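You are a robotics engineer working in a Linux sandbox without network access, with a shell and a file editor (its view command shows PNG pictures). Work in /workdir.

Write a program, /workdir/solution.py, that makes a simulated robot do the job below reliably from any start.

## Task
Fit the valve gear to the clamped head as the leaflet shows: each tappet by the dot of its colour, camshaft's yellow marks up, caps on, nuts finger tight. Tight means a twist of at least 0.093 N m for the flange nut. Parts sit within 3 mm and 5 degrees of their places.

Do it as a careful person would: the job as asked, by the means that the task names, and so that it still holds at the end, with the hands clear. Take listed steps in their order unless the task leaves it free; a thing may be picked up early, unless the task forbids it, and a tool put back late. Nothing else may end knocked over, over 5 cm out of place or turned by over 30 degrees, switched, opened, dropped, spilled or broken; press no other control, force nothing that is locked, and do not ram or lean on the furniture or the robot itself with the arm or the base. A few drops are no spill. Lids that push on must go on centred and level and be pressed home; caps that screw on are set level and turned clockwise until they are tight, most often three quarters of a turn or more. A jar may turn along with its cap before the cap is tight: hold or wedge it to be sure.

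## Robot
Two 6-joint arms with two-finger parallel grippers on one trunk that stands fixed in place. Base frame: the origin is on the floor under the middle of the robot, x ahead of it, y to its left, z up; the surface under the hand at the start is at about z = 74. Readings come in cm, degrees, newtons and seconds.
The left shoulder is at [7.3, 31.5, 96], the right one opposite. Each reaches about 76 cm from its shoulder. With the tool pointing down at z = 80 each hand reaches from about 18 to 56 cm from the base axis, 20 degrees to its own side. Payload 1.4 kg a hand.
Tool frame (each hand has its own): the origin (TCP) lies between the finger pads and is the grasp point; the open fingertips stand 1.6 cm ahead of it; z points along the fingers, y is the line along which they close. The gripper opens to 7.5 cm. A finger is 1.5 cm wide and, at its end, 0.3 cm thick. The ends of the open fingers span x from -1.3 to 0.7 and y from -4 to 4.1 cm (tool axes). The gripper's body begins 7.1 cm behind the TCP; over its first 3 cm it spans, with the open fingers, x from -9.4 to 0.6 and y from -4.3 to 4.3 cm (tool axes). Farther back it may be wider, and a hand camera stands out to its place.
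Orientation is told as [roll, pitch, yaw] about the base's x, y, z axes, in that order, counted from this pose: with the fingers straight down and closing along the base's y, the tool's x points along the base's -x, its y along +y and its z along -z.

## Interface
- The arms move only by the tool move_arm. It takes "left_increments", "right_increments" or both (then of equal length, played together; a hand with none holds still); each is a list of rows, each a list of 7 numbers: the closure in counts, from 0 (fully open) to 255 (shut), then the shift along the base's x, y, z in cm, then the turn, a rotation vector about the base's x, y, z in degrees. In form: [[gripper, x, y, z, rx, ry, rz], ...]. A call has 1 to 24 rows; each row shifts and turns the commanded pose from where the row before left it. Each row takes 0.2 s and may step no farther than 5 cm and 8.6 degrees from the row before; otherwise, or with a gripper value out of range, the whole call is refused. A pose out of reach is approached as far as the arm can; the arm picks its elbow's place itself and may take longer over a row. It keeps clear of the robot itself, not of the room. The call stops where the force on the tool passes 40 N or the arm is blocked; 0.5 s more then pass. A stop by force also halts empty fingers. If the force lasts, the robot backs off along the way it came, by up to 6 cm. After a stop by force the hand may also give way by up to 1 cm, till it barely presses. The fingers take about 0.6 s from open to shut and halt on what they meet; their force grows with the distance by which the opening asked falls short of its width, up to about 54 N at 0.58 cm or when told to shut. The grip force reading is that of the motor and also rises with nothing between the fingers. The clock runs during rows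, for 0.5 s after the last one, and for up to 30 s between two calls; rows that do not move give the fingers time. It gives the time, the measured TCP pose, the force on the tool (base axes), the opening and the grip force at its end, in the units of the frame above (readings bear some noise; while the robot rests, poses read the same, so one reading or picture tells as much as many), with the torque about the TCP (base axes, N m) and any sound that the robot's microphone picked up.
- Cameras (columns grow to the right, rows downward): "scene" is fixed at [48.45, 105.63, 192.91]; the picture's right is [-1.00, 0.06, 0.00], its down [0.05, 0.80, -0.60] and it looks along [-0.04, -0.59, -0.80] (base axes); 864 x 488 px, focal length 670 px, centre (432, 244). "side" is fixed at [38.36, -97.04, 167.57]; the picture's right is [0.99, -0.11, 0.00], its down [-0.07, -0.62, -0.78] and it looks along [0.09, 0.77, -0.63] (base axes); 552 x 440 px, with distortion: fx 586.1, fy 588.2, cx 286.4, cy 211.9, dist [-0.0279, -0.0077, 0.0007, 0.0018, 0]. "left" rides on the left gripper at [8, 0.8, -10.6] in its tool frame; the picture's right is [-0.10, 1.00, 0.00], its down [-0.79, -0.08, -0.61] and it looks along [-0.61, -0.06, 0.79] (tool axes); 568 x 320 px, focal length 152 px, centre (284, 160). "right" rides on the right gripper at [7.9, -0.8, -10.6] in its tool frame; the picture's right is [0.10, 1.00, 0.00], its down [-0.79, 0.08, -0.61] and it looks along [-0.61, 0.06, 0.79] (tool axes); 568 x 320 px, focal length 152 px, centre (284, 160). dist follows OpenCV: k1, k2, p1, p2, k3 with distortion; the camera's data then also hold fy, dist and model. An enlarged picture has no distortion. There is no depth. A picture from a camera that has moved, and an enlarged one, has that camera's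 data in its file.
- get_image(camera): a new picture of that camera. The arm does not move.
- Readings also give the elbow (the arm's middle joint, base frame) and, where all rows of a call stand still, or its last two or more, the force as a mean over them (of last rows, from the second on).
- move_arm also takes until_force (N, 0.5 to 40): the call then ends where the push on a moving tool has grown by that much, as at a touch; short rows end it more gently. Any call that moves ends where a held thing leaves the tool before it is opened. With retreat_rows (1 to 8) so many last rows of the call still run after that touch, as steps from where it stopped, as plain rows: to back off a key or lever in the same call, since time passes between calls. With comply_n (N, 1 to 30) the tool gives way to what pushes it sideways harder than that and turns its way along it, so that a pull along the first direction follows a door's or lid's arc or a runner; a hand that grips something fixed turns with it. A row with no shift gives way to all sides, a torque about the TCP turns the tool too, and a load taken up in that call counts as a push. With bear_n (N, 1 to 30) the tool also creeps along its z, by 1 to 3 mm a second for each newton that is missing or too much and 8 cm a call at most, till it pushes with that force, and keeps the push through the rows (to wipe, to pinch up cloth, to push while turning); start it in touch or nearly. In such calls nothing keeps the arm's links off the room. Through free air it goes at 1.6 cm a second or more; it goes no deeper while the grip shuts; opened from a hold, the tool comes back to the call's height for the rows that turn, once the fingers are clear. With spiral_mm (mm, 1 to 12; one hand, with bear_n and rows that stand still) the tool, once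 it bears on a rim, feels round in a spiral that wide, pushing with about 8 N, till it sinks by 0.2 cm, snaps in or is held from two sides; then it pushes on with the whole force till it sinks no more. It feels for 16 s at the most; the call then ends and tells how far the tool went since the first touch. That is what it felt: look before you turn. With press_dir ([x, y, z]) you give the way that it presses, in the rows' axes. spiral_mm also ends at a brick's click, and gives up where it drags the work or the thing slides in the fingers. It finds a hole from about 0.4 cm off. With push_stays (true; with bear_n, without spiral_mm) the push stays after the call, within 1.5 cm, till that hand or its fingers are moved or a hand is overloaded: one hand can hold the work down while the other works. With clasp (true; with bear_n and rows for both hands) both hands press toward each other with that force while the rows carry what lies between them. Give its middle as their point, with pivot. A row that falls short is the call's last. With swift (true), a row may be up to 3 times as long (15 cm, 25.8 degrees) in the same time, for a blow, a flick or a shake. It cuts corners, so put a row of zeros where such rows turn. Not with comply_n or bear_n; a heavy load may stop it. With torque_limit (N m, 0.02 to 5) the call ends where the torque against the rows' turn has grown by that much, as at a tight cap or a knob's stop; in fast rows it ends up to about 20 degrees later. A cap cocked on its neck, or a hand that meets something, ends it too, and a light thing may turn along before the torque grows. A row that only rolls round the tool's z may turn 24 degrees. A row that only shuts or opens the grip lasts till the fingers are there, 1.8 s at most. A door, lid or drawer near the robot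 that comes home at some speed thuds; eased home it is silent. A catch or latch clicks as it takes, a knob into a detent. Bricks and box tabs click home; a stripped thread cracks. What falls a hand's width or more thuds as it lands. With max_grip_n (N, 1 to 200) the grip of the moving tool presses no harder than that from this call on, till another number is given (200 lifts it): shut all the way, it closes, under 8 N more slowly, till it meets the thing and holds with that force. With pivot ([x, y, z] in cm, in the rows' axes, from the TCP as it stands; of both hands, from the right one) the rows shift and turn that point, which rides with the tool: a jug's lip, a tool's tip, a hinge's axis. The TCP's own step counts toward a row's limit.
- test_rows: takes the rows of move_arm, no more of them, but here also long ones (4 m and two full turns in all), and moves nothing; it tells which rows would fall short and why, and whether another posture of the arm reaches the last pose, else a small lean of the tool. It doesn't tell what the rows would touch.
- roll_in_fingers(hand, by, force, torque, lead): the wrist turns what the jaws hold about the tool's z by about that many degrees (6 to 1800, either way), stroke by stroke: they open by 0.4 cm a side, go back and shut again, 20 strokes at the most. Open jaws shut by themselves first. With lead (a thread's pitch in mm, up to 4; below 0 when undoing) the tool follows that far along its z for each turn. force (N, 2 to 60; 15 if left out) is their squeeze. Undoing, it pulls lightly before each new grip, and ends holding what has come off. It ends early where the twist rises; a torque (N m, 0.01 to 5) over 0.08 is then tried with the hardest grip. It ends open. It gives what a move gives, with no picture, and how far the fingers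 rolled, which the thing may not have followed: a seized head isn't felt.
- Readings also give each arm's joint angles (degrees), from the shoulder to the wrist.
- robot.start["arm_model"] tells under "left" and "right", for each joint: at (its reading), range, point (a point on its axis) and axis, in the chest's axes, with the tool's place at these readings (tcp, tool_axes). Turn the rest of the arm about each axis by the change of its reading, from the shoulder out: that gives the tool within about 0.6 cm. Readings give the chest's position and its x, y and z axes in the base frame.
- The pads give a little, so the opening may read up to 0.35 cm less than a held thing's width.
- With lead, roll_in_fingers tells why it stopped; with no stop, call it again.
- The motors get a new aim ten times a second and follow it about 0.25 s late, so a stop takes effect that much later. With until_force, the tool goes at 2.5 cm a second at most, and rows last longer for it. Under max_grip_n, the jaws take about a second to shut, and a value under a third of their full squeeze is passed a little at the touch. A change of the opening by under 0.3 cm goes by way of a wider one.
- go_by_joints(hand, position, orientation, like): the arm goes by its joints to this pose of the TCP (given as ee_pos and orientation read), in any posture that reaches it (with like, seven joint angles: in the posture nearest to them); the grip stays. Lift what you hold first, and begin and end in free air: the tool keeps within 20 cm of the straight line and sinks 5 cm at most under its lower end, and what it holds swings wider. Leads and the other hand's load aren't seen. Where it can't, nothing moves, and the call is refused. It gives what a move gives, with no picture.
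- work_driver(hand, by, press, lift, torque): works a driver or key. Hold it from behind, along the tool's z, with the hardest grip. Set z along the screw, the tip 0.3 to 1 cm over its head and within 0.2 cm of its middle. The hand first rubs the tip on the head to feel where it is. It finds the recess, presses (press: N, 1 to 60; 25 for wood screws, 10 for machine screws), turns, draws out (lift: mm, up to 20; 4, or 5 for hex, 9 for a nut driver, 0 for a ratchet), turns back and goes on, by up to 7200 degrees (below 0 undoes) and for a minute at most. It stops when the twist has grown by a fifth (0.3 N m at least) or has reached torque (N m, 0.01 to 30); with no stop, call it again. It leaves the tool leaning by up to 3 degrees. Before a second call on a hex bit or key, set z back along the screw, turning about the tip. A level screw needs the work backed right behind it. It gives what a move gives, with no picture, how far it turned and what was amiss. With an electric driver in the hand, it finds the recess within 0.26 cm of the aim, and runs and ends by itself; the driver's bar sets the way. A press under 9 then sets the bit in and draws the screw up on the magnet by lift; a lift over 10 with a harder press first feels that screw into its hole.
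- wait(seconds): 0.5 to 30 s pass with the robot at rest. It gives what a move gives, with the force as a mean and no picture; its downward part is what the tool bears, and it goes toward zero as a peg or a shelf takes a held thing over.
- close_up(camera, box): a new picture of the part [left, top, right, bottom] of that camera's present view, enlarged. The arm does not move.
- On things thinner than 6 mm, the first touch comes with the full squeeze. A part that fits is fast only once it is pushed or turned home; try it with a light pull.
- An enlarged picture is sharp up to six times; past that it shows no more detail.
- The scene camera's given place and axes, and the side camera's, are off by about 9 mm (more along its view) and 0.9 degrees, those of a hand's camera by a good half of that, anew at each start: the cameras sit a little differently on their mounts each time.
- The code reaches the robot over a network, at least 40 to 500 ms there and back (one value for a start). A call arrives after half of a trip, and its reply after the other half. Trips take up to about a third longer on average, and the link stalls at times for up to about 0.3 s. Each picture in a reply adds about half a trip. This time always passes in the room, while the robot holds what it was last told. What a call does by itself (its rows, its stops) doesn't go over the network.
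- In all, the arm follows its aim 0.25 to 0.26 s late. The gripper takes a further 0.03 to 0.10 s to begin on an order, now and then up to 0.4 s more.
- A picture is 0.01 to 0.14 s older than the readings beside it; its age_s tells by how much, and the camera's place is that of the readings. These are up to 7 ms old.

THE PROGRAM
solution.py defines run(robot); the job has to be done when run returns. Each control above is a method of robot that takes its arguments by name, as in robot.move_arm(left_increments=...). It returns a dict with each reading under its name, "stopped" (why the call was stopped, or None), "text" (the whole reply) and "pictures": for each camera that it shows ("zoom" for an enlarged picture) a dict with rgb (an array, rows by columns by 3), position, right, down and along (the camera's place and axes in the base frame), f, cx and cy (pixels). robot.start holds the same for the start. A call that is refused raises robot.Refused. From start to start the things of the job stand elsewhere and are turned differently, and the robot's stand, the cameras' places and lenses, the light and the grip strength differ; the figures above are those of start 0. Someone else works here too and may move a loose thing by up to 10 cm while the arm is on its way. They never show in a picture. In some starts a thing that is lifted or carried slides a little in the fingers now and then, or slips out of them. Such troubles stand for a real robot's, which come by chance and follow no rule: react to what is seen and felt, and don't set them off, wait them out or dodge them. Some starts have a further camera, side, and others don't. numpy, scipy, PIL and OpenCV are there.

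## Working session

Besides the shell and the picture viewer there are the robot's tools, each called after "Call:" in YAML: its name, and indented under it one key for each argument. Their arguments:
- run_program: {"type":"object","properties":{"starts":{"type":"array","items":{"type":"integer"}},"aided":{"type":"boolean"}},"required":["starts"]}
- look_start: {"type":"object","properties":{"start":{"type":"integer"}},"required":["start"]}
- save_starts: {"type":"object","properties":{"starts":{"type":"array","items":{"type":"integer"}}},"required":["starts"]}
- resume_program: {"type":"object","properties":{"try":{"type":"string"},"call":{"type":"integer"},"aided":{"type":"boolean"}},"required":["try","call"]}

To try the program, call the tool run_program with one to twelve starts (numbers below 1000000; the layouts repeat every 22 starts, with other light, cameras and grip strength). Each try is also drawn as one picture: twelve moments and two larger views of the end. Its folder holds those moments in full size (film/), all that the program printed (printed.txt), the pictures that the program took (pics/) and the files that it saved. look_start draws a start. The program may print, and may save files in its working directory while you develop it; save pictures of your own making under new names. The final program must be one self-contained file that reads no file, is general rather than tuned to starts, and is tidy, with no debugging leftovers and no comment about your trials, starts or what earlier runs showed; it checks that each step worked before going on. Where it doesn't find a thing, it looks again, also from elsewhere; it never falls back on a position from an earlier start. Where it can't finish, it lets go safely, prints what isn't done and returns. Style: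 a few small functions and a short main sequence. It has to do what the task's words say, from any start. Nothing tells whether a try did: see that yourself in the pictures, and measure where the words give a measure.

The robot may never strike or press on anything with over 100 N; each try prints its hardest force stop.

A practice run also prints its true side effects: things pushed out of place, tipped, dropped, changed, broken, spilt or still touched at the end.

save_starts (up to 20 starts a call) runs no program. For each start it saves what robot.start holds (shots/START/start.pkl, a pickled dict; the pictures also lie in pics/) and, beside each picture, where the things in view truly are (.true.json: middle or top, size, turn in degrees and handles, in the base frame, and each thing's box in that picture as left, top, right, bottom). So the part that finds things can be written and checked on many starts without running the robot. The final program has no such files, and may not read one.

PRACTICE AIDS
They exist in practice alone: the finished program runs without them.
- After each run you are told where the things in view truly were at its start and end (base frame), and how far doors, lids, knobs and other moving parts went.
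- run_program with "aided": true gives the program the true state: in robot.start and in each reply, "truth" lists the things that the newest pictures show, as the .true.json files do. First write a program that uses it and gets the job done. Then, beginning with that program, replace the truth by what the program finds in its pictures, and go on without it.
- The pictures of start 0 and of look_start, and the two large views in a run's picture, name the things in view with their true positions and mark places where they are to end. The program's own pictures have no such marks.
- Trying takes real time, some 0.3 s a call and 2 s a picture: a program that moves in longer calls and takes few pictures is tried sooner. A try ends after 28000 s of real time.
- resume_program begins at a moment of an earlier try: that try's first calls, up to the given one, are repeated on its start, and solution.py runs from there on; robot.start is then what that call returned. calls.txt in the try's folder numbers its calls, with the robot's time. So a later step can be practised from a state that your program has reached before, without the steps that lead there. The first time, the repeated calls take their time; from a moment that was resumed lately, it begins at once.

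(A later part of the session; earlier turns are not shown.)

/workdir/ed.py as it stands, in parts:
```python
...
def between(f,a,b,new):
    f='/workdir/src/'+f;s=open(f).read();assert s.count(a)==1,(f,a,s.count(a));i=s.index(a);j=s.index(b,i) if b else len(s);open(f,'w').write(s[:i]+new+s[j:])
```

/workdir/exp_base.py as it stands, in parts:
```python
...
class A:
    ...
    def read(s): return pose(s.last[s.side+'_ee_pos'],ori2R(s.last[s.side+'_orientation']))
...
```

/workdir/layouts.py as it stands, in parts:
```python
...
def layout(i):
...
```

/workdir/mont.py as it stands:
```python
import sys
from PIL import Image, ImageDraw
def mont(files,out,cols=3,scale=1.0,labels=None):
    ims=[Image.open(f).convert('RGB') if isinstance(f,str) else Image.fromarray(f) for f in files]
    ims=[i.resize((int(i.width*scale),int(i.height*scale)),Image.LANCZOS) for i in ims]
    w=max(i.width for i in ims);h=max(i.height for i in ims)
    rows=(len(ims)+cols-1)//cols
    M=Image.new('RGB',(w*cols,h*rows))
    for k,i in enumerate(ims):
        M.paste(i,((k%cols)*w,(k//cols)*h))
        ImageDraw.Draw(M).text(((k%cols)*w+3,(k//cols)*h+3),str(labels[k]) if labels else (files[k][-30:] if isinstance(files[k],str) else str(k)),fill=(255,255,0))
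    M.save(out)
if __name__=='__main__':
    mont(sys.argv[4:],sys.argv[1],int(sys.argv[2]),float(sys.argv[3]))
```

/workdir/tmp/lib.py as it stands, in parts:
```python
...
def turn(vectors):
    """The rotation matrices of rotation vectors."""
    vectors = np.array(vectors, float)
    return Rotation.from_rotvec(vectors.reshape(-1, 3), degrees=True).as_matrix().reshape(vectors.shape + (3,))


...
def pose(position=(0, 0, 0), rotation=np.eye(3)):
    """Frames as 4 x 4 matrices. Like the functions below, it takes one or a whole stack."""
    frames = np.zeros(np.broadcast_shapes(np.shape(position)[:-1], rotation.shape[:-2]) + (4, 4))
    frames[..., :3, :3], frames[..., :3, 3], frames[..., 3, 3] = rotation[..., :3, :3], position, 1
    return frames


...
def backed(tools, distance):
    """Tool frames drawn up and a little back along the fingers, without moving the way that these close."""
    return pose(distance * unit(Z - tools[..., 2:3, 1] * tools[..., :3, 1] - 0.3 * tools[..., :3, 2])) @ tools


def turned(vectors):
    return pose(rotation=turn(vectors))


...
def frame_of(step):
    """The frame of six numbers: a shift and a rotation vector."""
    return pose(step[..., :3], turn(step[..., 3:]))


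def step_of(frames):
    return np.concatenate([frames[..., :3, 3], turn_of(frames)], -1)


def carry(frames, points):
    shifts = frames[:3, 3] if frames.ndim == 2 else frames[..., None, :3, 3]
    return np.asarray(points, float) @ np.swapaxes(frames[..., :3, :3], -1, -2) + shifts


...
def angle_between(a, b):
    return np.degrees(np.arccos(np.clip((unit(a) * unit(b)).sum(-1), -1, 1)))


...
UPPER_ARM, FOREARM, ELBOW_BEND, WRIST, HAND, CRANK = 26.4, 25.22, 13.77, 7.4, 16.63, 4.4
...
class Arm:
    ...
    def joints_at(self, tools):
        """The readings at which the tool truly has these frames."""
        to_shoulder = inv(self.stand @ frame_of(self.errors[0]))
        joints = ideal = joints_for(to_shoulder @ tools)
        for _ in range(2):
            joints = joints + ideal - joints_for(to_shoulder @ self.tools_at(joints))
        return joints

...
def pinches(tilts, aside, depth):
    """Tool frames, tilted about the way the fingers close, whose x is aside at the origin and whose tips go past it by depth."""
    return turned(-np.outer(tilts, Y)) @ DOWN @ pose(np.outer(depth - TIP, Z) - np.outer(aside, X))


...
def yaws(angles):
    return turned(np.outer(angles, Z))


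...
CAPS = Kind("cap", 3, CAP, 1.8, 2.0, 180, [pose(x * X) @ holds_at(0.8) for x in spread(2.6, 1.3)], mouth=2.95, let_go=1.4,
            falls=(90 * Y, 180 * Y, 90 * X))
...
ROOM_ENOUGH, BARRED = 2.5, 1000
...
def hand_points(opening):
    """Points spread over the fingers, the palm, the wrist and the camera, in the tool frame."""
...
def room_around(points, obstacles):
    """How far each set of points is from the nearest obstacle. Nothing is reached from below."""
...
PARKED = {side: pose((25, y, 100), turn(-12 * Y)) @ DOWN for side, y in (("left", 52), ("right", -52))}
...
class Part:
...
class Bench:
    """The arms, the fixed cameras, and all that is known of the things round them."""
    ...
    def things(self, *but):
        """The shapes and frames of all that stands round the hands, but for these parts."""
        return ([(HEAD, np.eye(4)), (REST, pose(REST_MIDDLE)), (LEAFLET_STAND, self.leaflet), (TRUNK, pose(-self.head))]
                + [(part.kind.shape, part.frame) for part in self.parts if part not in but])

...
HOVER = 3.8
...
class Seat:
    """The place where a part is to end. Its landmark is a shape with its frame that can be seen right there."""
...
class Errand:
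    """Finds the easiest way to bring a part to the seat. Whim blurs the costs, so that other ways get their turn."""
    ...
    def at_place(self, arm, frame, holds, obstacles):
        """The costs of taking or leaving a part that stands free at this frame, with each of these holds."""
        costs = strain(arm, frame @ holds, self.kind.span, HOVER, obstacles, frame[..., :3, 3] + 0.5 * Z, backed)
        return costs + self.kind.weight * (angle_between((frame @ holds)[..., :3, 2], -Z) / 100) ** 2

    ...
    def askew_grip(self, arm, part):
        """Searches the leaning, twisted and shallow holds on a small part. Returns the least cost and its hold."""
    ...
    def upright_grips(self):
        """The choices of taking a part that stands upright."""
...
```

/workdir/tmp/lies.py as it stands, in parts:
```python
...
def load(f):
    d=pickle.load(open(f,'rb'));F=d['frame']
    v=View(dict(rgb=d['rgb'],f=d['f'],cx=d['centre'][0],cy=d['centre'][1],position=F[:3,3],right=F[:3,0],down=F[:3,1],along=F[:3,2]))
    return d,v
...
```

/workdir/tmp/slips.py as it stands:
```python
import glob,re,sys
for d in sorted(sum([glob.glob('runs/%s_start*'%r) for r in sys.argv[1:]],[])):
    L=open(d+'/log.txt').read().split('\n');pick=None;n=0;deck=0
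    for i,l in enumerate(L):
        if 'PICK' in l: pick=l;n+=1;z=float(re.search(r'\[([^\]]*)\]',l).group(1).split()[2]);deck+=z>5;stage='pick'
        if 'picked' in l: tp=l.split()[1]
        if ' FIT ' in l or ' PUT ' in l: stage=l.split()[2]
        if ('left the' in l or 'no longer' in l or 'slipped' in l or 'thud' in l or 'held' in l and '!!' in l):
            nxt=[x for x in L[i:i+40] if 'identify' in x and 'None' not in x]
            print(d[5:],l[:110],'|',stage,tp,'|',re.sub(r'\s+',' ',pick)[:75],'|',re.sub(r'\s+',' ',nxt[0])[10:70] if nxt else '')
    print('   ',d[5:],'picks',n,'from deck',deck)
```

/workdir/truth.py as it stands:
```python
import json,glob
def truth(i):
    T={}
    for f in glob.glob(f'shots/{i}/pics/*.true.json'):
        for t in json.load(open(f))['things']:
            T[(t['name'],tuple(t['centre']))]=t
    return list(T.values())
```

```bash
cd /workdir && awk '$1>=436 && $1<=500' runs/041_start132/log.txt | cut -c1-230; grep 'set up' runs/041_start13[269]/log.txt; grep -B6 -A6 'passed its limit' runs/041_start139/log.txt | cut -c1-200;  awk '$1>=858 && $1<=900' runs/041_start136/log.txt | cut -c1-200; python3 tmp/slips.py 036; python3 tmp/slips.py 041
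```

```text
438 676s   glide  4 [0.05 0.06 0.02]
442 683s   felt -0.08
443 683s   bearings deck [-0.04 -0.16 -0.04]
444 683s   seen [  0.01   0.01  -0.1    0.35   0.64 169.99] 0.71
444 683s   fitted 
444 683s DONE silver tappet at x = 0, y = 2.6 real 836 cpu 57
444 683s SEAT silver tappet at x = 0, y = 16
444 683s  PICK left silver tappet lie 0 [ 12.81  18.53  -0.03   0.     0.   170.  ] firm lean 25 [  1.  74.  35.  43.  11. -16.]
448 692s   measure True [-0.03  0.06  0.02  0.    0.    0.  ] 0.76 lie 0 rival 0.75
451 697s   measure False [0. 0. 0. 0. 0. 0.]  lie 0 rival 0.00
453 699s   measure False [0. 0. 0. 0. 0. 0.]  lie 0 rival 0.00
461 711s   glide  8 [-0.14 -0.07  0.  ]
463 714s   picked  [2.97]
463 714s  FIT 0 [ -3.  36.  90.  31.  20. -39.]
464 715s !! stopped in row 1 (left hand): the force on the tool passed its limit at 40 N (the readings are from after the stop); the commanded pose is now the measured one ['stopped in row 1 (left hand): the force on the tool pass
464 715s   fitted RAISED
464 715s ## silver tappet at x = 0, y = 16: stopped in row 1 (left hand): the force on the tool passed its limit at 40 N (the readings are from after the stop); the commanded pose is now the measured one
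465 717s !! stopped in row 5 (left hand): the force on the tool passed its limit at 40 N (the readings are from after the stop); the commanded pose is now the measured one ['stopped in row 5 (left hand): the force on the tool pass
465 717s  PUT [-11.  37.   0.   0.   0. 160.]
473 736s   glide  6 [-0.07 -0.1  -0.1 ]
475 739s   let go at [-11.12  36.89  -0.11   0.37   0.39 160.03] 2.97 [0.06, -0.01, -0.03]
478 744s   put 
478 744s  PICK left silver tappet lie 0 [-11.05  36.84   0.     0.     0.   -30.  ] firm lean 5 [ 39.  45.  92.  40.  -2. -79.]
481 749s   measure True [ 0.22  0.45 -0.03  0.    0.   -0.  ] 0.66 lie 0 rival 0.70
483 752s   measure True [ 0.01  0.05 -0.07  0.    0.    0.  ] 0.62 lie 0 rival 0.00
486 757s   glide  3 [-0.11 -0.03  0.03]
488 761s   picked  [2.97]
488 761s  FIT 0 [-7. 52. 63. 62.  8. 74.]
490 770s   bearings NONE [0. 0. 0.]
491 770s   refit  [ 0.05 -0.01 -0.03  0.23 -0.51 -0.01] 0.82 0.82 open [2.97]
496 778s   glide  5 [ 0.12  0.01 -0.01]
496 778s   bearings NONE [0. 0. 0.]
497 778s   refit  [ 0.01  0.   -0.01  0.1   0.03 -0.  ] 0.81 0.56 open [2.97]
runs/041_start132/log.txt:51 68s set up [53.21 15.07 74.  ] [23.1  -3.98  0.   -0.   -0.   15.93] ['s', 'b', 'b', 's', 's', 'b', 'b', 's']
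runs/041_start136/log.txt:51 72s set up [52.18  6.29 74.  ] [17.76  0.27  0.    0.   -0.    0.39] ['s', 'b', 'b', 's', 's', 'b', 'b', 's']
runs/041_start139/log.txt:51 70s set up [51.38  4.69 74.  ] [17.67 -8.16  0.    0.    0.   -1.69] ['s', 'b', 'b', 's', 's', 'b', 'b', 's']
764 1275s DONE cap at x = 0, y = 19.5 real 1429 cpu 150
764 1275s SEAT nut at x = 2.7, y = 0
764 1275s  PICK left nut lie 0 [-15.64 -27.77   0.     0.     0.    30.36] firm lean 35 [-62.  75.  38.  37.  17. -28.]
767 1283s   measure True [ 0.17 -0.21 -0.09  0.    0.   -0.67] 0.87 lie 0 rival 0.89
769 1286s   measure True [ 0.18  0.07  0.04  0.    0.   -0.33] 0.91 lie 0 rival 0.00
778 1299s   glide  9 [-0.11  0.   -0.05]
779 1300s !! stopped in row 1 (left hand): the force on the tool passed its limit at 40 N (the readings are from after the stop); the commanded pose is now the measured one ['stopped in row 1 (left ha
780 1303s   picked  [1.22]
780 1303s  FIT 60 [-30.  48.  61.  40.  16. -25.]
783 1308s   bearings landmark 0.61 [-0.06 -0.2  -0.04]
784 1308s   refit  [ 0.01 -0.01 -0.03  0.32  2.28 -0.14] 0.86 0.84 open [1.19]
788 1315s   glide  4 [-0.03 -0.02 -0.06]
790 1315s   bearings landmark 0.61 [ 0.14  0.13 -0.01]
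858 1315s   identify cap 0 [  7.57 -49.02  -0.03  -0.    -0.    93.42] 0.76
858 1315s survey nut(-10.4,-19.2) nut(-13.9,-33.5) nut(-3.0,-24.5) nut(-14.9,-38.8) nut(-6.6,-35.0) nut(-6.6,-40.5) cap(7.6,-49.0) missing []
858 1315s  PICK right cap lie 0 [  7.57 -49.02  -0.03   0.     0.    93.42] firm lean 20 [ -1.  79.  32.  64. -21. -97.]
861 1329s   measure True [ 0.19 -0.91  0.27  0.    0.    0.04] 0.90 lie 0 rival 0.90
861 1329s   picked RAISED [3.16]
861 1329s ## cap at x = 0, y = 19.5: it stood differently from how it had seemed
862 1332s !! stopped in row 7 (right hand): the force on the tool passed its limit at 40 N (the readings are from after the stop); the commanded pose is now the measured one ['stopped in row 7 (right 
862 1332s  PICK right cap lie 0 [  8.46 -48.78   0.24   0.     0.    93.45] loose lean 12 [ -3.  73.  39.  58. -11. -99.]
865 1351s   measure True [-0.19  0.87 -0.13  0.    0.   -0.2 ] 0.90 lie 0 rival 0.88
867 1354s   measure True [-0.    0.08 -0.08  0.    0.    0.04] 0.89 lie 0 rival 0.00
874 1365s   glide  7 [ 0.05  0.13 -0.03]
876 1368s   picked  [1.71]
876 1368s  PUT [-20. -29.   0.   0.   0.  90.]
883 1382s   glide  5 [-0.   -0.07  0.03]
885 1386s   let go at [-20.09 -29.02  -0.13   0.16   0.2   90.06] 1.71 [-0.09, -0.02, -0.02]
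888 1390s   put 
888 1390s  PICK left cap lie 0 [-20.08 -29.14   0.     0.     0.    90.  ] firm lean 30 [-59.  68.  50.  37. -16.  25.]
893 1404s   measure True [ 0.09 -0.22  0.1   0.    0.    1.95] 0.85 lie 0 rival 0.85
895 1407s   measure True [ 0.07 -0.14  0.03  0.    0.    0.06] 0.82 lie 0 rival 0.00
036_start66 380 579s !! stopped in row 4 (left hand): it sank and bears again, or is held from two sides; the commanded po | FIT 504s | 316 470s PICK left silver tappet lie 0 [ 7.21 32.36 -0.03 0. 0. 170. ] firm | 
036_start66 637 974s !! stopped in row 8 (right hand): the held thing left the tool; the commanded pose is now the measure | FIT 972s | 616 937s PICK right cap lie 0 [ 13.68 -41.86 0.01 0. 0. 9.65] firm lean 30  | dentify cap 0 [ 11.02 -38.56 0. 0. -0. 3.96] 0.83
    036_start66 picks 26 from deck 0
036_start69 491 779s !! stopped in row 8 (right hand): the held thing left the tool; the commanded pose is now the measure | pick 738s | 480 760s PICK right silver tappet lie 0 [ -20. -28.9 0. -0. -0. -130. ] fir | dentify silver tappet 0 [-19.89 -28.36 -0.02 0. -0. 0. ] 0.7
036_start69 491 779s ## silver tappet at x = 0, y = 16: it slipped | pick 779s | 480 760s PICK right silver tappet lie 0 [ -20. -28.9 0. -0. -0. -130. ] fir | dentify silver tappet 0 [-19.89 -28.36 -0.02 0. -0. 0. ] 0.7
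    036_start69 picks 21 from deck 0
036_start70 106 200s !! stopped in row 10 (left hand): the held thing left the tool; the commanded pose is now the measure | FIT 197s | 95 172s PICK left black tappet lie 0 [ 4.08 37.83 -0.09 0. 0. 170. ] firm l | 
036_start70 124 237s !! stopped in row 8 (left hand): the held thing left the tool; the commanded pose is now the measured | pick 197s | 110 207s PICK left black tappet lie 0 [-10.15 45.83 -0.1 0. 0. 170. ] firm  | 
036_start70 124 237s ## black tappet at x = 0, y = -11.9: it slipped | pick 237s | 110 207s PICK left black tappet lie 0 [-10.15 45.83 -0.1 0. 0. 170. ] firm  | 
036_start70 453 822s !! stopped in row 4 (right hand): it sank and bears again, or is held from two sides; the commanded p | FIT 739s | 394 708s PICK right silver tappet lie 0 [-17.2 17.96 0. 0. 0. 10. ] firm le | 
036_start70 608 1105s !! stopped in row 12 (right hand): the held thing left the tool; the commanded pose is now the measu | PUT 1102s | 592 1072s PICK right camshaft lie 0 [-17.42 0.01 3.95 0. -60. 0. ] loose le | 
    036_start70 picks 31 from deck 0
    036_start71 picks 21 from deck 0
    036_start72 picks 24 from deck 1
036_start73 608 1046s !! stopped in row 8 (right hand): the held thing left the tool; the commanded pose is now the measur | pick 960s | 598 1025s PICK right cap lie 0 [ 2.77 -47.53 0.01 0. 0. 51.67] firm lean 35 | identify cap 0 [ 2.67 -47.66 0. 0. 0. 51.51] 0.78
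036_start73 608 1046s ## cap at x = 0, y = 0: it slipped | pick 1046s | 598 1025s PICK right cap lie 0 [ 2.77 -47.53 0.01 0. 0. 51.67] firm lean 35 | identify cap 0 [ 2.67 -47.66 0. 0. 0. 51.51] 0.78
    036_start73 picks 26 from deck 0
036_start76 339 520s !! stopped in row 8 (right hand): the held thing left the tool; the commanded pose is now the measure | pick 442s | 326 492s PICK right silver tappet lie 0 [-22.58 13.9 -0.03 0. 0. 170. ] fir | dentify silver tappet 0 [-22.23 13.37 -0.01 0. -0. -0. ] 0.6
036_start76 339 520s ## silver tappet at x = 0, y = -16: it slipped | pick 520s | 326 492s PICK right silver tappet lie 0 [-22.58 13.9 -0.03 0. 0. 170. ] fir | dentify silver tappet 0 [-22.23 13.37 -0.01 0. -0. -0. ] 0.6
036_start76 819 1343s !! stopped in row 5 (right hand): the held thing left the tool; the commanded pose is now the measur | PUT 1328s | 804 1295s PICK right cap lie 0 [ 14.1 -45.13 -0.01 0. 0. 108.69] loose lean | identify cap 2 [-13.2 22.45 1.98 -75.62 163.34 0. ] 0.73
    036_start76 picks 30 from deck 0
036_start78 418 643s !! stopped in row 4 (left hand): it sank and bears again, or is held from two sides; the commanded po | FIT 557s | 352 535s PICK left silver tappet lie 0 [-13.37 37.67 -0.09 0. 0. 170. ] fir | 
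036_start78 454 719s !! stopped in row 4 (left hand): it sank and bears again, or is held from two sides; the commanded po | FIT 557s | 352 535s PICK left silver tappet lie 0 [-13.37 37.67 -0.09 0. 0. 170. ] fir | 
    036_start78 picks 22 from deck 0
036_start81 649 1132s !! stopped in row 8 (right hand): the held thing left the tool; the commanded pose is now the measur | pick 1044s | 639 1111s PICK right cap lie 0 [ 2.98 -41.87 -0.01 0. 0. 31.28] firm lean 3 | identify cap 0 [ 2.49 -41.87 -0. 0. 0. 31.53] 0.78
036_start81 649 1132s ## cap at x = 0, y = 0: it slipped | pick 1132s | 639 1111s PICK right cap lie 0 [ 2.98 -41.87 -0.01 0. 0. 31.28] firm lean 3 | identify cap 0 [ 2.49 -41.87 -0. 0. 0. 31.53] 0.78
036_start81 1627 3052s !! stopped in row 9 (right hand): the held thing left the tool; the commanded pose is now the measu | PUT 3044s | 1612 3018s PICK right nut lie 0 [ 3.54 -28.02 -0. 0. 0. 30.92] firm lean 15 |  identify nut 1 [-15.98 -14.07 0.93 -53.05 98.92 82.93] 0.75
    036_start81 picks 27 from deck 0
    036_start84 picks 6 from deck 0
036_start86 386 694s !! stopped in row 8 (left hand): the held thing left the tool; the commanded pose is now the measured | pick 608s | 375 669s PICK left silver tappet lie 0 [-13.45 35.86 -0.05 0. 0. 170. ] fir | dentify silver tappet 0 [-10.91 34.94 -0.05 0. -0. -0. ] 0.6
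036_start86 386 694s ## silver tappet at x = 0, y = 2.6: it slipped | pick 694s | 375 669s PICK left silver tappet lie 0 [-13.45 35.86 -0.05 0. 0. 170. ] fir | dentify silver tappet 0 [-10.91 34.94 -0.05 0. -0. -0. ] 0.6
036_start86 1267 2423s !! None ['heard: thud'] | FIT 2390s | 1236 2369s PICK right nut lie 0 [-23.4 -38.25 0.01 0. 0. 33.2 ] firm lean 1 |  identify nut 0 [ 12.89 -37.8 -0.02 0. 0. 31.13] 0.96
036_start86 1270 2429s ## nut at x = -2.7, y = -19.5: it slipped | FIT 2390s | 1236 2369s PICK right nut lie 0 [-23.4 -38.25 0.01 0. 0. 33.2 ] firm lean 1 |  identify nut 0 [ 12.89 -37.8 -0.02 0. 0. 31.13] 0.96
    036_start86 picks 24 from deck 0
    036_start87 picks 23 from deck 0
    041_start132 picks 22 from deck 0
    041_start133 picks 21 from deck 0
041_start134 279 442s !! stopped in row 10 (left hand): the held thing left the tool; the commanded pose is now the measure | FIT 440s | 268 420s PICK left silver tappet lie 0 [ 4.48 36.57 -0.09 0. 0. 170. ] firm | dentify silver tappet 0 [11.09 35.01 -0.07 -0. 0. 0. ] 0.69
041_start134 279 442s ## silver tappet at x = 0, y = -16: stopped in row 10 (left hand): the held thing left the tool; the  | FIT 440s | 268 420s PICK left silver tappet lie 0 [ 4.48 36.57 -0.09 0. 0. 170. ] firm | dentify silver tappet 0 [11.09 35.01 -0.07 -0. 0. 0. ] 0.69
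041_start134 476 769s !! stopped in row 1 (left hand): the held thing left the tool; the commanded pose is now the measured | PUT 758s | 460 737s PICK left camshaft lie 0 [-17. -0.01 3.93 0.11 -0.14 -0.06] loose  | 
041_start134 476 769s ## camshaft at x = 0, y = 0: stopped in row 1 (left hand): the held thing left the tool; the commande | PUT 758s | 460 737s PICK left camshaft lie 0 [-17. -0.01 3.93 0.11 -0.14 -0.06] loose  | 
    041_start134 picks 10 from deck 0
    041_start135 picks 20 from deck 0
    041_start136 picks 28 from deck 0
041_start137 658 1178s !! stopped in row 24 (right hand): the held thing left the tool; the commanded pose is now the measu | PUT 1171s | 643 1137s PICK right cap lie 0 [ 16.28 -45.13 -0.02 0. 0. 30.51] firm lean  | identify nut 0 [-14.67 -38.78 0.01 -0. 0. 12.72] 0.90
041_start137 658 1178s ## cap at x = 0, y = 19.5: stopped in row 24 (right hand): the held thing left the tool; the command | PUT 1171s | 643 1137s PICK right cap lie 0 [ 16.28 -45.13 -0.02 0. 0. 30.51] firm lean  | identify nut 0 [-14.67 -38.78 0.01 -0. 0. 12.72] 0.90
    041_start137 picks 27 from deck 0
    041_start138 picks 29 from deck 0
    041_start139 picks 26 from deck 0
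041_start140 464 740s !! stopped in row 8 (left hand): the held thing left the tool; the commanded pose is now the measured | pick 676s | 452 717s PICK left silver tappet lie 0 [-19.82 44.75 -0.06 0. 0. 170. ] fir | dentify silver tappet 0 [-20.88 46.51 -0.06 0. 0. 0. ] 0.61
041_start140 464 740s ## silver tappet at x = 0, y = 2.6: it slipped | pick 740s | 452 717s PICK left silver tappet lie 0 [-19.82 44.75 -0.06 0. 0. 170. ] fir | dentify silver tappet 0 [-20.88 46.51 -0.06 0. 0. 0. ] 0.61
    041_start140 picks 21 from deck 0
041_start141 591 883s !! stopped in row 8 (right hand): the held thing left the tool; the commanded pose is now the measure | FIT 881s | 579 862s PICK right cap lie 0 [ 13.38 -28.49 -0.04 0. 0. 38.08] firm lean 1 | dentify cap 3 [ 5.93 -30.51 0.88 17.33 -118.33 -118.33] 0.75
041_start141 591 883s ## cap at x = 0, y = -19.5: stopped in row 8 (right hand): the held thing left the tool; the commande | FIT 881s | 579 862s PICK right cap lie 0 [ 13.38 -28.49 -0.04 0. 0. 38.08] firm lean 1 | dentify cap 3 [ 5.93 -30.51 0.88 17.33 -118.33 -118.33] 0.75
    041_start141 picks 23 from deck 0
    041_start142 picks 25 from deck 0
    041_start143 picks 31 from deck 0
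```

```bash
cd /workdir && python3 mont.py tmp/m.png 3 1.0 runs/041_start136/keep/0716_measure.jpg runs/041_start136/keep/0861_measure.jpg runs/041_start132/keep/0243_measure.jpg runs/041_start137/keep/0679_identify.jpg runs/041_start137/keep/0682_measure.jpg runs/041_start137/keep/0950_measure.jpg; awk '$1>=679 && $1<=800' runs/041_start137/log.txt | grep -v 'glide\|measure\|bearings' | cut -c1-200
```

```text
679 1182s   identify cap 0 [ -8.81 -35.2   -0.02  -0.     0.    56.04] 0.53
679 1182s survey nut(-18.4,-31.4) nut(-21.9,-25.3) nut(-10.2,-35.5) nut(-8.5,-54.5) nut(-10.7,-22.4) nut(-5.9,-32.0) nut(-14.7,-38.8) cap(-8.8,-35.2) missing []
679 1182s  PICK right cap lie 0 [ -8.81 -35.2   -0.02   0.     0.    56.04] firm lean 10 [  4.  28. 123.  29.   7. -53.]
682 1214s   picked RAISED [3.19]
682 1214s ## cap at x = 0, y = 19.5: it stood differently from how it had seemed
683 1219s  PICK right cap lie 2 [ -8.   -34.43   1.88 -84.9  158.72   0.  ] loose lean 55 [-14.  29. 143. -12.  49. -59.]
694 1240s   picked  [1.76]
694 1240s  PUT [-20.   -38.     3.8  -69.28 -69.28 -69.28]
702 1259s   let go at [-19.99 -38.     3.89 -69.32 -69.16 -68.92] 1.76 [0.0, 0.02, 0.02]
705 1265s   put 
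705 1265s  PICK left cap lie 1 [-19.95 -37.98   3.8  -69.28  69.28  69.28] loose lean 40 [-72.  72.  35.  33. -11.  13.]
725 1314s   picked  [1.74]
725 1314s  PUT [ -2.    37.     0.66   3.93   9.48 -44.88]
734 1340s   let go at [ -1.93  36.97   0.76   3.48   9.19 -44.88] 1.72 [-0.11, -0.03, 0.01]
737 1346s   put 
737 1346s  PICK left cap lie 0 [ -1.9   36.88   0.     0.     0.   -45.  ] firm lean 15 [ 15.  37. 106.  29. -12.  60.]
748 1369s   picked  [1.69]
748 1369s  FIT 0 [-8. 27. 94. 43.  3. -8.]
751 1374s   refit  [ 0.05  0.   -0.02 -0.04 -0.25  0.41] 0.82 0.83 open [1.69]
765 1396s   refit  [ 0.    0.   -0.   -0.24  0.02 -0.12] 0.83 0.83 open [1.69]
770 1408s   sunk (array([-0.03, -0.  ,  0.13, -0.11,  0.03,  0.03]), 'F', array([ 0.4, -0.5,  1.3]))
770 1408s   sunk (array([-0.03, -0.  ,  0.13, -0.11,  0.03,  0.03]), 'F', array([ 0.4, -0.5,  1.3]))
770 1408s   let go at [-0.03 19.5  11.13 -0.11  0.03  0.03] 1.69 [-0.02, 0.02, -0.01]
785 1435s   felt 0.0
787 1435s   seen [-0.01  0.02 -0.02  0.54 -0.1   0.03] 0.79
787 1435s   fitted 
787 1435s DONE cap at x = 0, y = 19.5 real 1496 cpu 117
787 1435s SEAT nut at x = 2.7, y = 0
787 1435s  PICK left nut lie 0 [-18.43 -31.39   0.     0.     0.    81.33] firm lean 30 [-69.  71.  43.  38. -15.  26.]
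798 1458s   picked  [1.19]
798 1458s  FIT 120 [-38.  39.  73.  55.  28. -64.]
```

View /workdir/tmp/m.png

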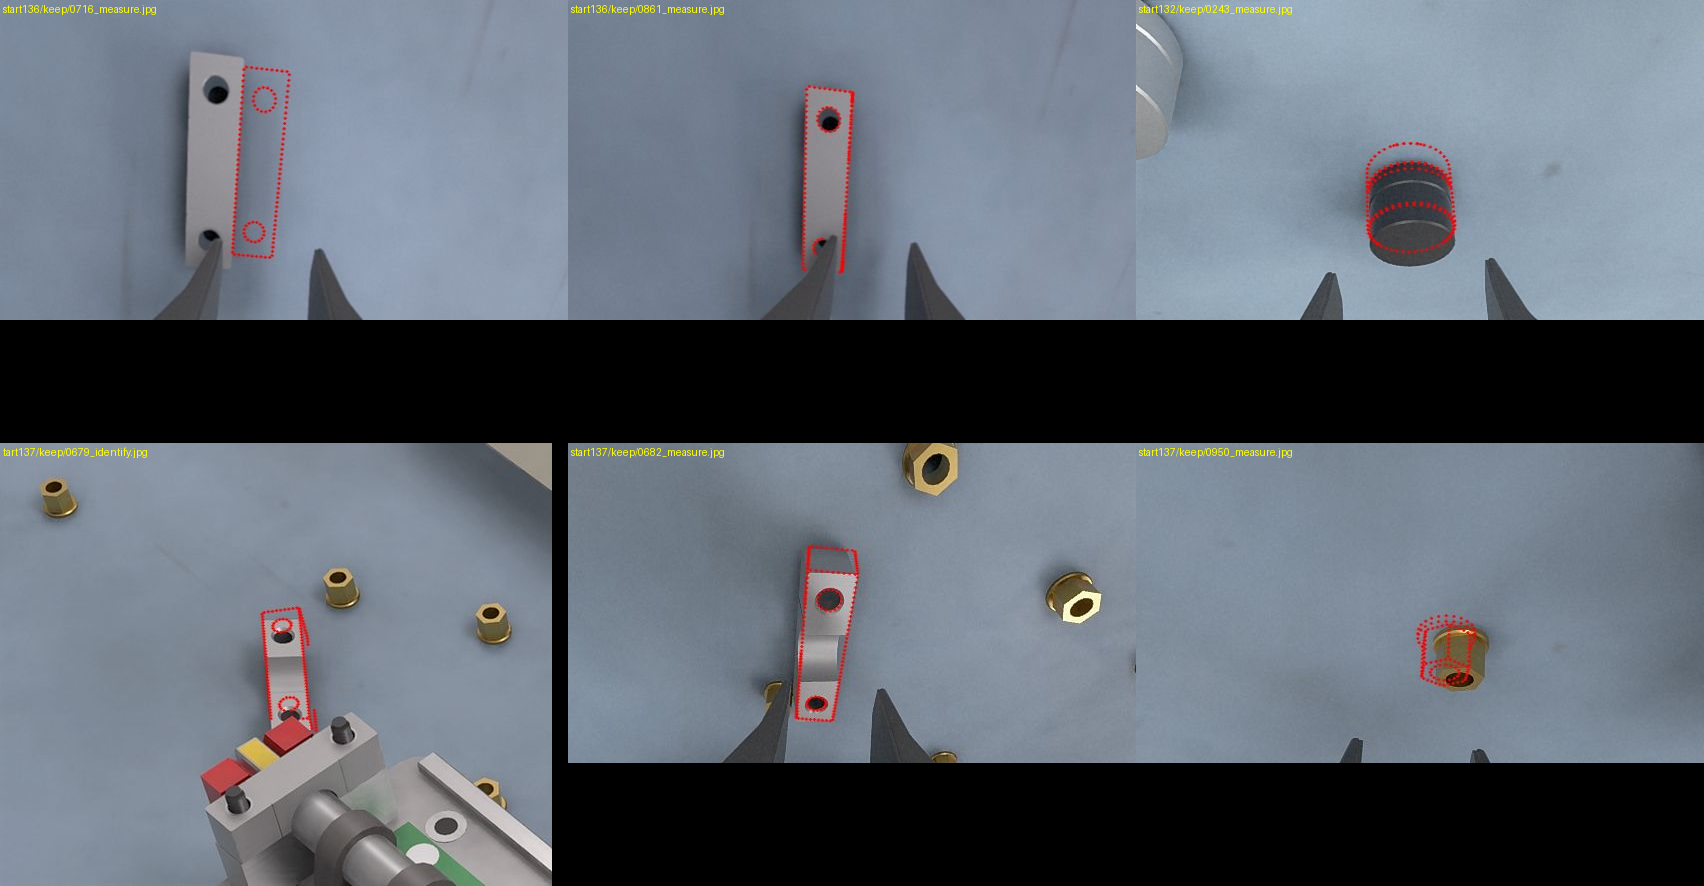

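```bash
cd /workdir && cat layouts.py | head -30; cat > tmp/cap143.py <<'EOF'
import sys;sys.path.insert(0,'/workdir')
from layouts import *
import tmp.lib as lib,time
r,H,L,P=layout(11);b=Bench(r);b.head=H;b.leaflet=frame_of(np.array([12.47,.82,0,0,0,-11.12]))
for a in b.arms: a.stand=pose(-H)@a.stand;a.joints=a.joints_at(pose(-H)@PARKED[a.side])
D=lib.differential_evolution
def de(*a,**k):
    r=D(*a,**k);print('   x',r.x,'%.1f'%r.fun);return r
lib.differential_evolution=de
print(H,step_of(L))
p=Part(CAPS,pose((18.4,-31.5,0),turn(78.5*Z)));b.parts=[p];e=Errand(b,Seat(CAPS,(0,19.5,11)),0);a=b.arms[1]
holds=CAPS.turns[:,None]@CAPS.holds
c=e.at_place(a,p.frame,holds,b.things(p));print('plain',np.sort(c.ravel())[:5], [x[0] for x in e.upright_grips()])
for k in range(3):
    t=time.time();c,h=e.askew_grip(a,p);T=p.frame@h;pts=hand_points(3.2);rm=room_around(carry(T,pts)[:,None],b.things())
    print('%.1f'%c,'lean',angle_between(T[:3,2],-Z).round(),a.joints_at(T).round(),a.joints_at(backed(T,HOVER)).round(),rm.min(),pts[rm.argmin()],carry(T,pts)[:,2].min(),'%.0fs'%(time.time()-t))
EOF
python3 -c "import dev;dev.load()"; python3 tmp/cap143.py; grep -h "^11 " tmp/p2.txt
```

```text
"""Development: the true layouts as world frames."""
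from tmp.lib import *
from truth import truth
import pickle,os
np.set_printoptions(precision=2,suppress=True,linewidth=220)
I=np.eye(4)
HEADS={4:(53.5,5),14:(48.5,5),16:(48.5,10)}
class R: pass
def layout(i):
    T=truth(i);c=[t for t in T if t['name']=='camshaft'][0]
    H=np.array([*HEADS.get(i%22,(c['centre'][0]+17,c['centre'][1]+.7)),74.])
    r=R();r.start=pickle.load(open(f'/workdir/shots/{i}/start.pkl','rb'))
    f=f'/workdir/tmp/leaf{i%22}.pkl'
    if not os.path.exists(f):
        V=[View(r.start['pictures'][k]) for k in r.start['pictures'] if k in('scene','side')]
        for v in V: v.frame=pose(-H)@v.frame;place_view(v,4);v.screens=[(HEAD,I)]
        pickle.dump(find_leaflet(V[:1])[0],open(f,'wb'))
    P=[]
    for t in T:
        n=t['name'];p=np.array(t['centre'])-H
        if n=='camshaft': F=pose(p,turn(Z*(t['yaw']+90))@turn(Y*t['tilt']))@pose(.7*Y)
        else: F=pose(p*[1,1,0],turn(Z*(t['yaw']+90*('cap' in n))))
        P.append((n,F))
    return r,H,pickle.load(open(f,'rb')),P
[ 48.5 -20.   74. ] [ 12.34   0.86   0.     0.     0.   -11.14]
plain [1823. 1823. 1823. 1823. 1823.] [np.float64(inf), np.float64(1823.722206821238)]
   x [-51.74  -0.88   1.1   -3.3   44.44  -0.44] 10.2
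   x [-52.13  -2.74   1.09  -3.3   41.63  -0.45] 10.2
10.2 lean 42.0 [-28.  76.  38.  36.  31. -47.] [-28.  71.  40.  40.  32. -48.] 0.2833476068677001 [-1.19 -1.97  1.15] 0.07871346399127654 4s
   x [-52.05  -0.78   1.09  -3.3   44.41  -0.44] 10.2
   x [-51.48  -2.3    1.1   -3.3   42.88  -0.44] 10.2
10.2 lean 43.0 [-29.  76.  38.  36.  33. -48.] [-29.  71.  40.  40.  33. -48.] 0.25818379984206175 [-1.19 -1.97  1.15] 0.08371749733713219 4s
   x [-51.38  -0.81   1.1   -3.3   45.35  -0.45] 10.2
   x [-51.37  -2.7    1.09  -3.3   43.18  -0.44] 10.2
10.2 lean 43.0 [-29.  76.  40.  35.  33. -48.] [-29.  70.  42.  38.  33. -48.] 0.252897166799503 [-1.19 -1.97  1.15] 0.06568945515624369 4s
11 [ 48.5 -20. ] |bla R |bla R |bla R |bla L |sil R |sil R |sil L (-20,29,0) R |sil L |cam R |cap R |cap R |cap R~-27/0.34 (-11,-37,0) R |nut R 120 |nut R 180 |nut R 120 |nut R (-11,-29,0) R 120 |nut R 120 |nut R 180 59s
```

```bash
cd /workdir && cat > tmp/e2.py <<'EOF'
from ed import *
between('g_bench.py','''        def holds(yaw, lean, overlap, along, tilt, aside):''','''        slide = 3.3 if length > 4 else width / 8''','''        def twist(yaw):
            return (yaw + period / 2) % period - period / 2

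        def holds(yaw, lean, overlap, along, tilt, aside):
            middle = pose(height / (1 + rolls) * Z) @ yaws(yaw - twist(yaw)) @ pose(np.outer(along, X)) @ yaws(twist(yaw))
            rim = pose(np.outer(np.sign(lean) * width / 2 * (not rolls), Y))
            return inv(lying) @ middle @ rim @ turned(np.outer(lean, X)) @ inv(rim) @ pose(-np.outer(overlap, Z)) @ pinches(tilt, aside, 0)

        def costs(tries):
            """Of the barred holds, those within easier reach count as nearer to a good one."""
            yaw, lean, overlap, along = tries[:4]
            strains = np.minimum(self.at_place(arm, part.frame, holds(*tries), self.bench.things()), 4 * BARRED)
            wrists = carry(inv(arm.stand) @ part.frame @ holds(*tries), [(-CRANK, 0, -HAND - WRIST)])[:, 0]
            strains *= 1 + (strains >= BARRED) * norm(wrists, axis=1) / 30
            return (strains + (lean / 10) ** 2 + (twist(yaw) / 20) ** 2 + (twist(yaw) / 30) ** 6 + 1 / overlap ** 2
                    + (length < 4) * (30 * along / width) ** 2)

''')
EOF
cat ed.py; PYTHONPATH=. python3 tmp/e2.py; sed -n '/def askew_grip(/,/def askew_grips/p' src/g_bench.py;  python3 -c "import dev;dev.load()"; python3 tmp/cap143.py
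```

```text
def sub(f,a,b):
    f='/workdir/src/'+f;s=open(f).read();assert s.count(a)==1,(f,a,s.count(a));open(f,'w').write(s.replace(a,b))
def between(f,a,b,new):
    f='/workdir/src/'+f;s=open(f).read();assert s.count(a)==1,(f,a,s.count(a));i=s.index(a);j=s.index(b,i) if b else len(s);open(f,'w').write(s[:i]+new+s[j:])
    def askew_grip(self, arm, part):
        """Searches the leaning, twisted and shallow holds on a small part. Returns the least cost and its hold."""
        lying, period = self.kind.lies[part.lie], min(360 / len(self.kind.ways(part.lie)), 180)
        length, width, height = np.ptp(carry(lying, self.kind.shape.points), axis=0)
        rolls = part.lie == 1 and self.kind is not CAPS

        def twist(yaw):
            return (yaw + period / 2) % period - period / 2

        def holds(yaw, lean, overlap, along, tilt, aside):
            middle = pose(height / (1 + rolls) * Z) @ yaws(yaw - twist(yaw)) @ pose(np.outer(along, X)) @ yaws(twist(yaw))
            rim = pose(np.outer(np.sign(lean) * width / 2 * (not rolls), Y))
            return inv(lying) @ middle @ rim @ turned(np.outer(lean, X)) @ inv(rim) @ pose(-np.outer(overlap, Z)) @ pinches(tilt, aside, 0)

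        def costs(tries):
            """Of the barred holds, those within easier reach count as nearer to a good one."""
            yaw, lean, overlap, along = tries[:4]
            strains = np.minimum(self.at_place(arm, part.frame, holds(*tries), self.bench.things()), 4 * BARRED)
            wrists = carry(inv(arm.stand) @ part.frame @ holds(*tries), [(-CRANK, 0, -HAND - WRIST)])[:, 0]
            strains *= 1 + (strains >= BARRED) * norm(wrists, axis=1) / 30
            return (strains + (lean / 10) ** 2 + (twist(yaw) / 20) ** 2 + (twist(yaw) / 30) ** 6 + 1 / overlap ** 2
                    + (length < 4) * (30 * along / width) ** 2)

        slide = 3.3 if length > 4 else width / 8
        searches = [differential_evolution(costs, [(-180, 180), (-lean, lean), (0.3, 0.55 * height), (-slide, slide), (-25, 65), (-0.45, 0.4)],
                                           maxiter=70, popsize=35, tol=0, atol=0.1, vectorized=True, updating="deferred", polish=False)
                    for lean in (1, 40)]
        best = min(searches, key=lambda search: search.fun)
        return best.fun, holds(*best.x[:, None])[0]

    def askew_grips(self, extra):
[ 48.5 -20.   74. ] [ 12.34   0.86   0.     0.     0.   -11.14]
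plain [1823. 1823. 1823. 1823. 1823.] [np.float64(inf), np.float64(1823.722206821238)]
   x [-46.45  -0.96   0.44  -2.53  59.98   0.4 ] 32.7
   x [-150.27   20.14    0.89    3.25   30.17    0.32] 11.7
11.7 lean 36.0 [-22.  81.  28.  37. -11.  52.] [-23.  70.  41.  34. -11.  51.] 0.162314163191823 [ 0.15 -1.6   1.6 ] 0.06904784736710212 6s
   x [-40.95  -0.99   0.4    3.27  56.12   0.4 ] 41.1
   x [-26.59 -18.08   0.87   3.29  40.73   0.37] 10.4
10.4 lean 44.0 [-22.  82.  27.  42.  34. -72.] [-23.  71.  40.  39.  35. -72.] 0.21738429348055632 [0.6 1.6 1.6] 0.16698127475662305 5s
   x [-40.77  -0.98   0.44   3.3   56.79   0.4 ] 41.2
   x [ 17.7  -19.47   0.77  -3.18 -18.62  -0.4 ] 9.0
9.0 lean 27.0 [ -16.   83.   26.   46.  -10. -111.] [ -16.   72.   40.   43.  -10. -111.] 0.2150909168443529 [-2.07 -1.6   0.25] 0.2441239408160767 6s
```

```bash
cd /workdir && awk '$1>=1236 && $1<=1280' runs/036_start86/log.txt | cut -c1-200; awk '$1>=804 && $1<=826' runs/036_start76/log.txt | cut -c1-200;  awk '$1>=592 && $1<=625' runs/036_start70/log.txt | cut -c1-200
```

```text
1236 2369s   seen [-0.05  0.05 -0.04  0.56 -0.56 95.88] 0.89
1236 2369s   fitted 
1236 2369s DONE nut at x = 2.7, y = -19.5 real 2376 cpu 177
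1236 2369s SEAT nut at x = -2.7, y = -19.5
1236 2369s  PICK right nut lie 0 [-23.4  -38.25   0.01   0.     0.    33.2 ] firm lean 15 [  6.  20. 147.  26. -11. -26.]
1239 2376s   measure True [-0.07  0.07  0.01  0.    0.   -0.16] 0.89 lie 0 rival 0.90
1241 2379s   measure True [-0.01  0.01  0.01  0.    0.    0.04] 0.93 lie 0 rival 0.00
1245 2386s   glide  4 [-0.04  0.03 -0.05]
1247 2390s   picked  [1.21]
1247 2390s  FIT 60 [  38.   16.  110.   45.  -17. -113.]
1249 2395s   bearings deck [ 0.23 -0.13  0.03]
1250 2395s   refit  [-0.05 -0.01 -0.03 -0.29  0.03 -0.03] 0.94 0.92 open [1.21]
1253 2401s   glide  3 [-0.02 -0.05  0.07]
1254 2401s   bearings deck [0.16 0.08 0.04]
1255 2401s   refit  [ 0.   -0.   -0.01 -0.15 -0.13 -0.02] 0.89 0.91 open [1.21]
1261 2412s   glide  6 [-0.06  0.02 -0.02]
1264 2417s   sunk (array([ 0.08, -0.12,  0.85, -0.26,  0.08,  0.12]), 'F', array([-0.3,  0.1,  4.9]))
1267 2423s !! None ['heard: thud']
1270 2429s   fitted RAISED
1270 2429s ## nut at x = -2.7, y = -19.5: it slipped
1276 2438s   identify nut 0 [ 12.89 -37.8   -0.02   0.     0.    31.13] 0.96
1276 2438s survey nut(-12.6,-9.2) nut(-10.4,-20.3) nut(12.9,-37.8) missing []
1276 2438s  PICK right nut lie 0 [ 12.89 -37.8   -0.02   0.     0.    31.13] firm lean 5 [-5. 64. 55. 58. -8. 84.]
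1279 2447s   measure True [ 0.2   0.24 -0.11  0.    0.    1.78] 0.91 lie 0 rival 0.90
804 1295s   seen [  0.    -0.05   0.06  -0.87   0.04 179.45] 0.67
804 1295s   fitted 
804 1295s DONE cap at x = 0, y = -19.5 real 1568 cpu 212
804 1295s SEAT cap at x = 0, y = 19.5
804 1295s  PICK right cap lie 0 [ 14.1  -45.13  -0.01   0.     0.   108.69] loose lean 43 [ -7.  80.  32.  30. -25.  56.]
807 1315s   measure True [-0.03 -0.31 -0.12  0.    0.   -0.05] 0.63 lie 0 rival 0.64
809 1319s   measure True [ 0.23 -0.17  0.04  0.    0.    0.21] 0.62 lie 0 rival 0.00
813 1325s   glide  4 [0.03 0.02 0.07]
815 1328s   picked  [1.7]
815 1328s  PUT [-12.  18.   0.   0.   0. 180.]
819 1343s !! stopped in row 5 (right hand): the held thing left the tool; the commanded pose is now the measured one ['stopped in row 5 (right hand): the held thing left the tool; the commanded pose i
819 1343s   glide RAISED 1 [0.29 0.12 2.36] [ 0.1  1.1 -0.4] [ 54.51  56.8   71.72  10.1  -17.9   49.06]
819 1343s   put RAISED
819 1343s ## cap at x = 0, y = 19.5: something was in the hand's way
824 1352s   identify cap 2 [-13.2   22.45   1.98 -75.62 163.34   0.  ] 0.73
824 1352s survey nut(-2.7,-26.8) nut(-14.6,-29.1) nut(-18.2,-29.6) nut(-13.0,-38.4) nut(-18.0,-37.5) nut(0.3,-47.1) cap2(-13.2,22.5) missing []
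824 1352s  PICK left cap lie 2 [-13.2   22.45   1.98 -75.62 163.34   0.  ] loose lean 45 [-27.  39. 114.  17.  44. -73.]
592 1072s   put 
592 1072s  PICK right camshaft lie 0 [-17.42   0.01   3.95   0.   -60.     0.  ] loose lean 33 [ 60.  36. 110.   1. -16. -40.]
595 1082s   measure True [ 0.12  0.13 -0.34 -0.12  0.81  0.11] 0.77 lie 0 rival 0.00
597 1085s   measure True [ 0.11 -0.23 -0.12 -0.31 -1.   -0.08] 0.81 lie 0 rival 0.00
605 1098s   glide  8 [ 0.05  0.08 -0.01]
607 1102s   picked  [2.33]
607 1102s  PUT [-17.     0.     3.95   0.   -15.     0.  ]
608 1105s !! stopped in row 12 (right hand): the held thing left the tool; the commanded pose is now the measured one ['stopped in row 12 (right hand): the held thing left the tool; the commanded pose
608 1105s   put RAISED
608 1105s ## camshaft at x = 0, y = 0: the arm was stopped on its way
612 1114s survey nut(-10.3,-19.2) nut(-3.0,-24.5) nut(-13.8,-33.5) nut(-6.5,-35.0) nut(-14.8,-38.8) nut(-6.5,-40.5) cap(3.5,-35.0) cap(10.1,-29.3) cap(0.1,-47.1) cam(-17.0,0.7) missing []
612 1114s  PICK left camshaft lie 0 [-16.98   0.71   3.92  -0.16  11.04   0.07] firm lean 20 [-24.  18. 134.  10.  -9.  64.]
612 1114s  PICK right camshaft lie 0 [-16.98   0.71   3.92  -0.16  11.04   0.07] firm lean 17 [ 40.  24. 124.  12.  -1. -53.]
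615 1124s   measure True [-0.02 -0.13 -0.12  0.04 -0.42 -0.3 ] 0.83 lie 0 rival 0.00
617 1126s   measure True [ 0.04  0.02 -0.01  0.05  0.82  0.11] 0.83 lie 0 rival 0.00
620 1131s   glide  3 [-0.03  0.03  0.05]
623 1138s   measure True [-0.11  0.38 -0.03 -0.11 -0.8   0.22] 0.88 lie 0 rival 0.00
625 1140s   measure True [ 0.02  0.07 -0.03  0.11  0.27  0.01] 0.87 lie 0 rival 0.00
```

```bash
cd /workdir && cat > tmp/nutsunk.py <<'EOF'
import re,glob,sys,numpy as np
rows=[]
for f in sorted(sum([glob.glob('runs/%s_*/log.txt'%r) for r in sys.argv[1:]],[])):
    nut=False;L=open(f).read().split('\n');cur=None
    for l in L:
        if 'SEAT' in l: nut='nut' in l
        if not nut: continue
        if ' FIT ' in l: cur=dict(f=f[5:-8],n=l.split()[0],arc=l.split()[3],sunk=[],seen=[],b=[]);rows.append(cur)
        if cur is None: continue
        if 'bearings' in l and not cur['sunk']: cur['b'].append(l.split()[3][:4])
        if 'sunk' in l:
            v=[float(x) for x in re.findall(r'-?\d+\.\d*',l.split('sunk')[1])];cur['sunk'].append(v)
        if 'seen' in l: cur['seen'].append([float(x) for x in re.findall(r'-?\d+\.\d*',l.split('seen')[1])])
z=np.array([r['sunk'][-1][2] for r in rows if r['sunk']]);print(len(z),np.histogram(z,np.arange(.5,.95,.03)))
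for r in rows:
    if r['sunk'] and (r['sunk'][-1][2]>.76 or len(r['sunk'])>2): print(r['f'],r['n'],r['arc'],r['b'],[tuple(s[:3]) for s in r['sunk']],r['sunk'][-1][6:],[s[2] for s in r['seen']])
EOF
python3 tmp/nutsunk.py 034 036 041
```

```text
163 (array([ 1,  1,  7, 17, 34, 41, 28, 14, 11,  6,  1,  2,  0,  0]), array([0.5 , 0.53, 0.56, 0.59, 0.62, 0.65, 0.68, 0.71, 0.74, 0.77, 0.8 ,
       0.83, 0.86, 0.89, 0.92]))
034_start58 1407 120 ['land', 'land'] [(-0.04, 0.05, 0.77)] [-1.5, 0.2, 3.8] [0.66, 0.54, 0.41, 0.29, 0.16, 0.03, 0.2]
034_start60 1602 120 ['land', 'land'] [(0.13, 0.08, 0.8)] [-0.6, -0.3, 5.4] [0.66, 0.53, 0.4, 0.28, 0.15, 0.02, -0.0]
034_start63 1586 120 ['land', 'land'] [(-0.03, 0.02, 0.78)] [1.1, -0.1, 5.9] [0.46, 0.53, 0.39, 0.27, 0.13, 0.09]
036_start70 1533 180 ['deck', 'land'] [(-0.14, 0.02, 0.85)] [-0.4, 1.3, 3.9] [0.64, 0.53, 0.41, 0.27, 0.15, 0.03, 0.04]
036_start71 1000 120 ['deck', 'deck'] [(0.24, -0.36, 0.87), (0.18, -0.36, 0.86), (0.05, -0.44, 0.89), (0.0, -0.08, 0.77), (0.0, -0.08, 0.77)] [-1.3, 0.1, 2.6] [0.67, 0.54, 0.42, 0.3, 0.16, 0.05, 0.05]
036_start71 1189 180 ['deck', 'deck'] [(-0.12, -0.12, 0.78)] [0.1, 0.0, 4.6] [0.59, 0.49, 0.36, 0.26, 0.14, -0.04, 0.4]
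036_start76 1469 60 ['deck', 'deck'] [(-0.08, 0.07, 0.78)] [1.1, 0.3, 5.2] [0.73, 0.62, 0.49, 0.32, 0.26, 0.14, 0.06]
036_start86 1247 60 ['deck', 'deck'] [(0.08, -0.12, 0.85)] [-0.3, 0.1, 4.9] []
036_start86 1287 180 ['deck', 'land'] [(-0.05, 0.0, 0.8)] [-1.3, -0.9, 3.2] [0.65, 0.52, 0.38, 0.27, 0.13, -0.02, -0.02]
041_start135 992 180 ['deck', 'deck'] [(0.09, -0.11, 0.77)] [-0.3, -0.3, 4.3] [0.61, 0.47, 0.34, 0.26, 0.13, 0.01, -0.04]
041_start135 1141 180 ['deck', 'deck'] [(-0.18, -0.06, 0.77)] [4.4, -0.2, 1.9] [0.61, 0.49, 0.36, 0.24, 0.11, -0.02, -0.03]
041_start138 1232 120 ['deck', 'deck'] [(0.09, 0.01, 0.79)] [7.8, 0.2, 3.3] [0.62, 0.48, 0.35, 0.23, 0.17, -0.02, 0.09]
041_start140 1625 120 ['land', 'land'] [(0.0, 0.1, 0.81)] [-2.8, -0.3, 4.6] [0.68, 0.56, 0.43, 0.3, 0.17, 0.04, 0.06]
```

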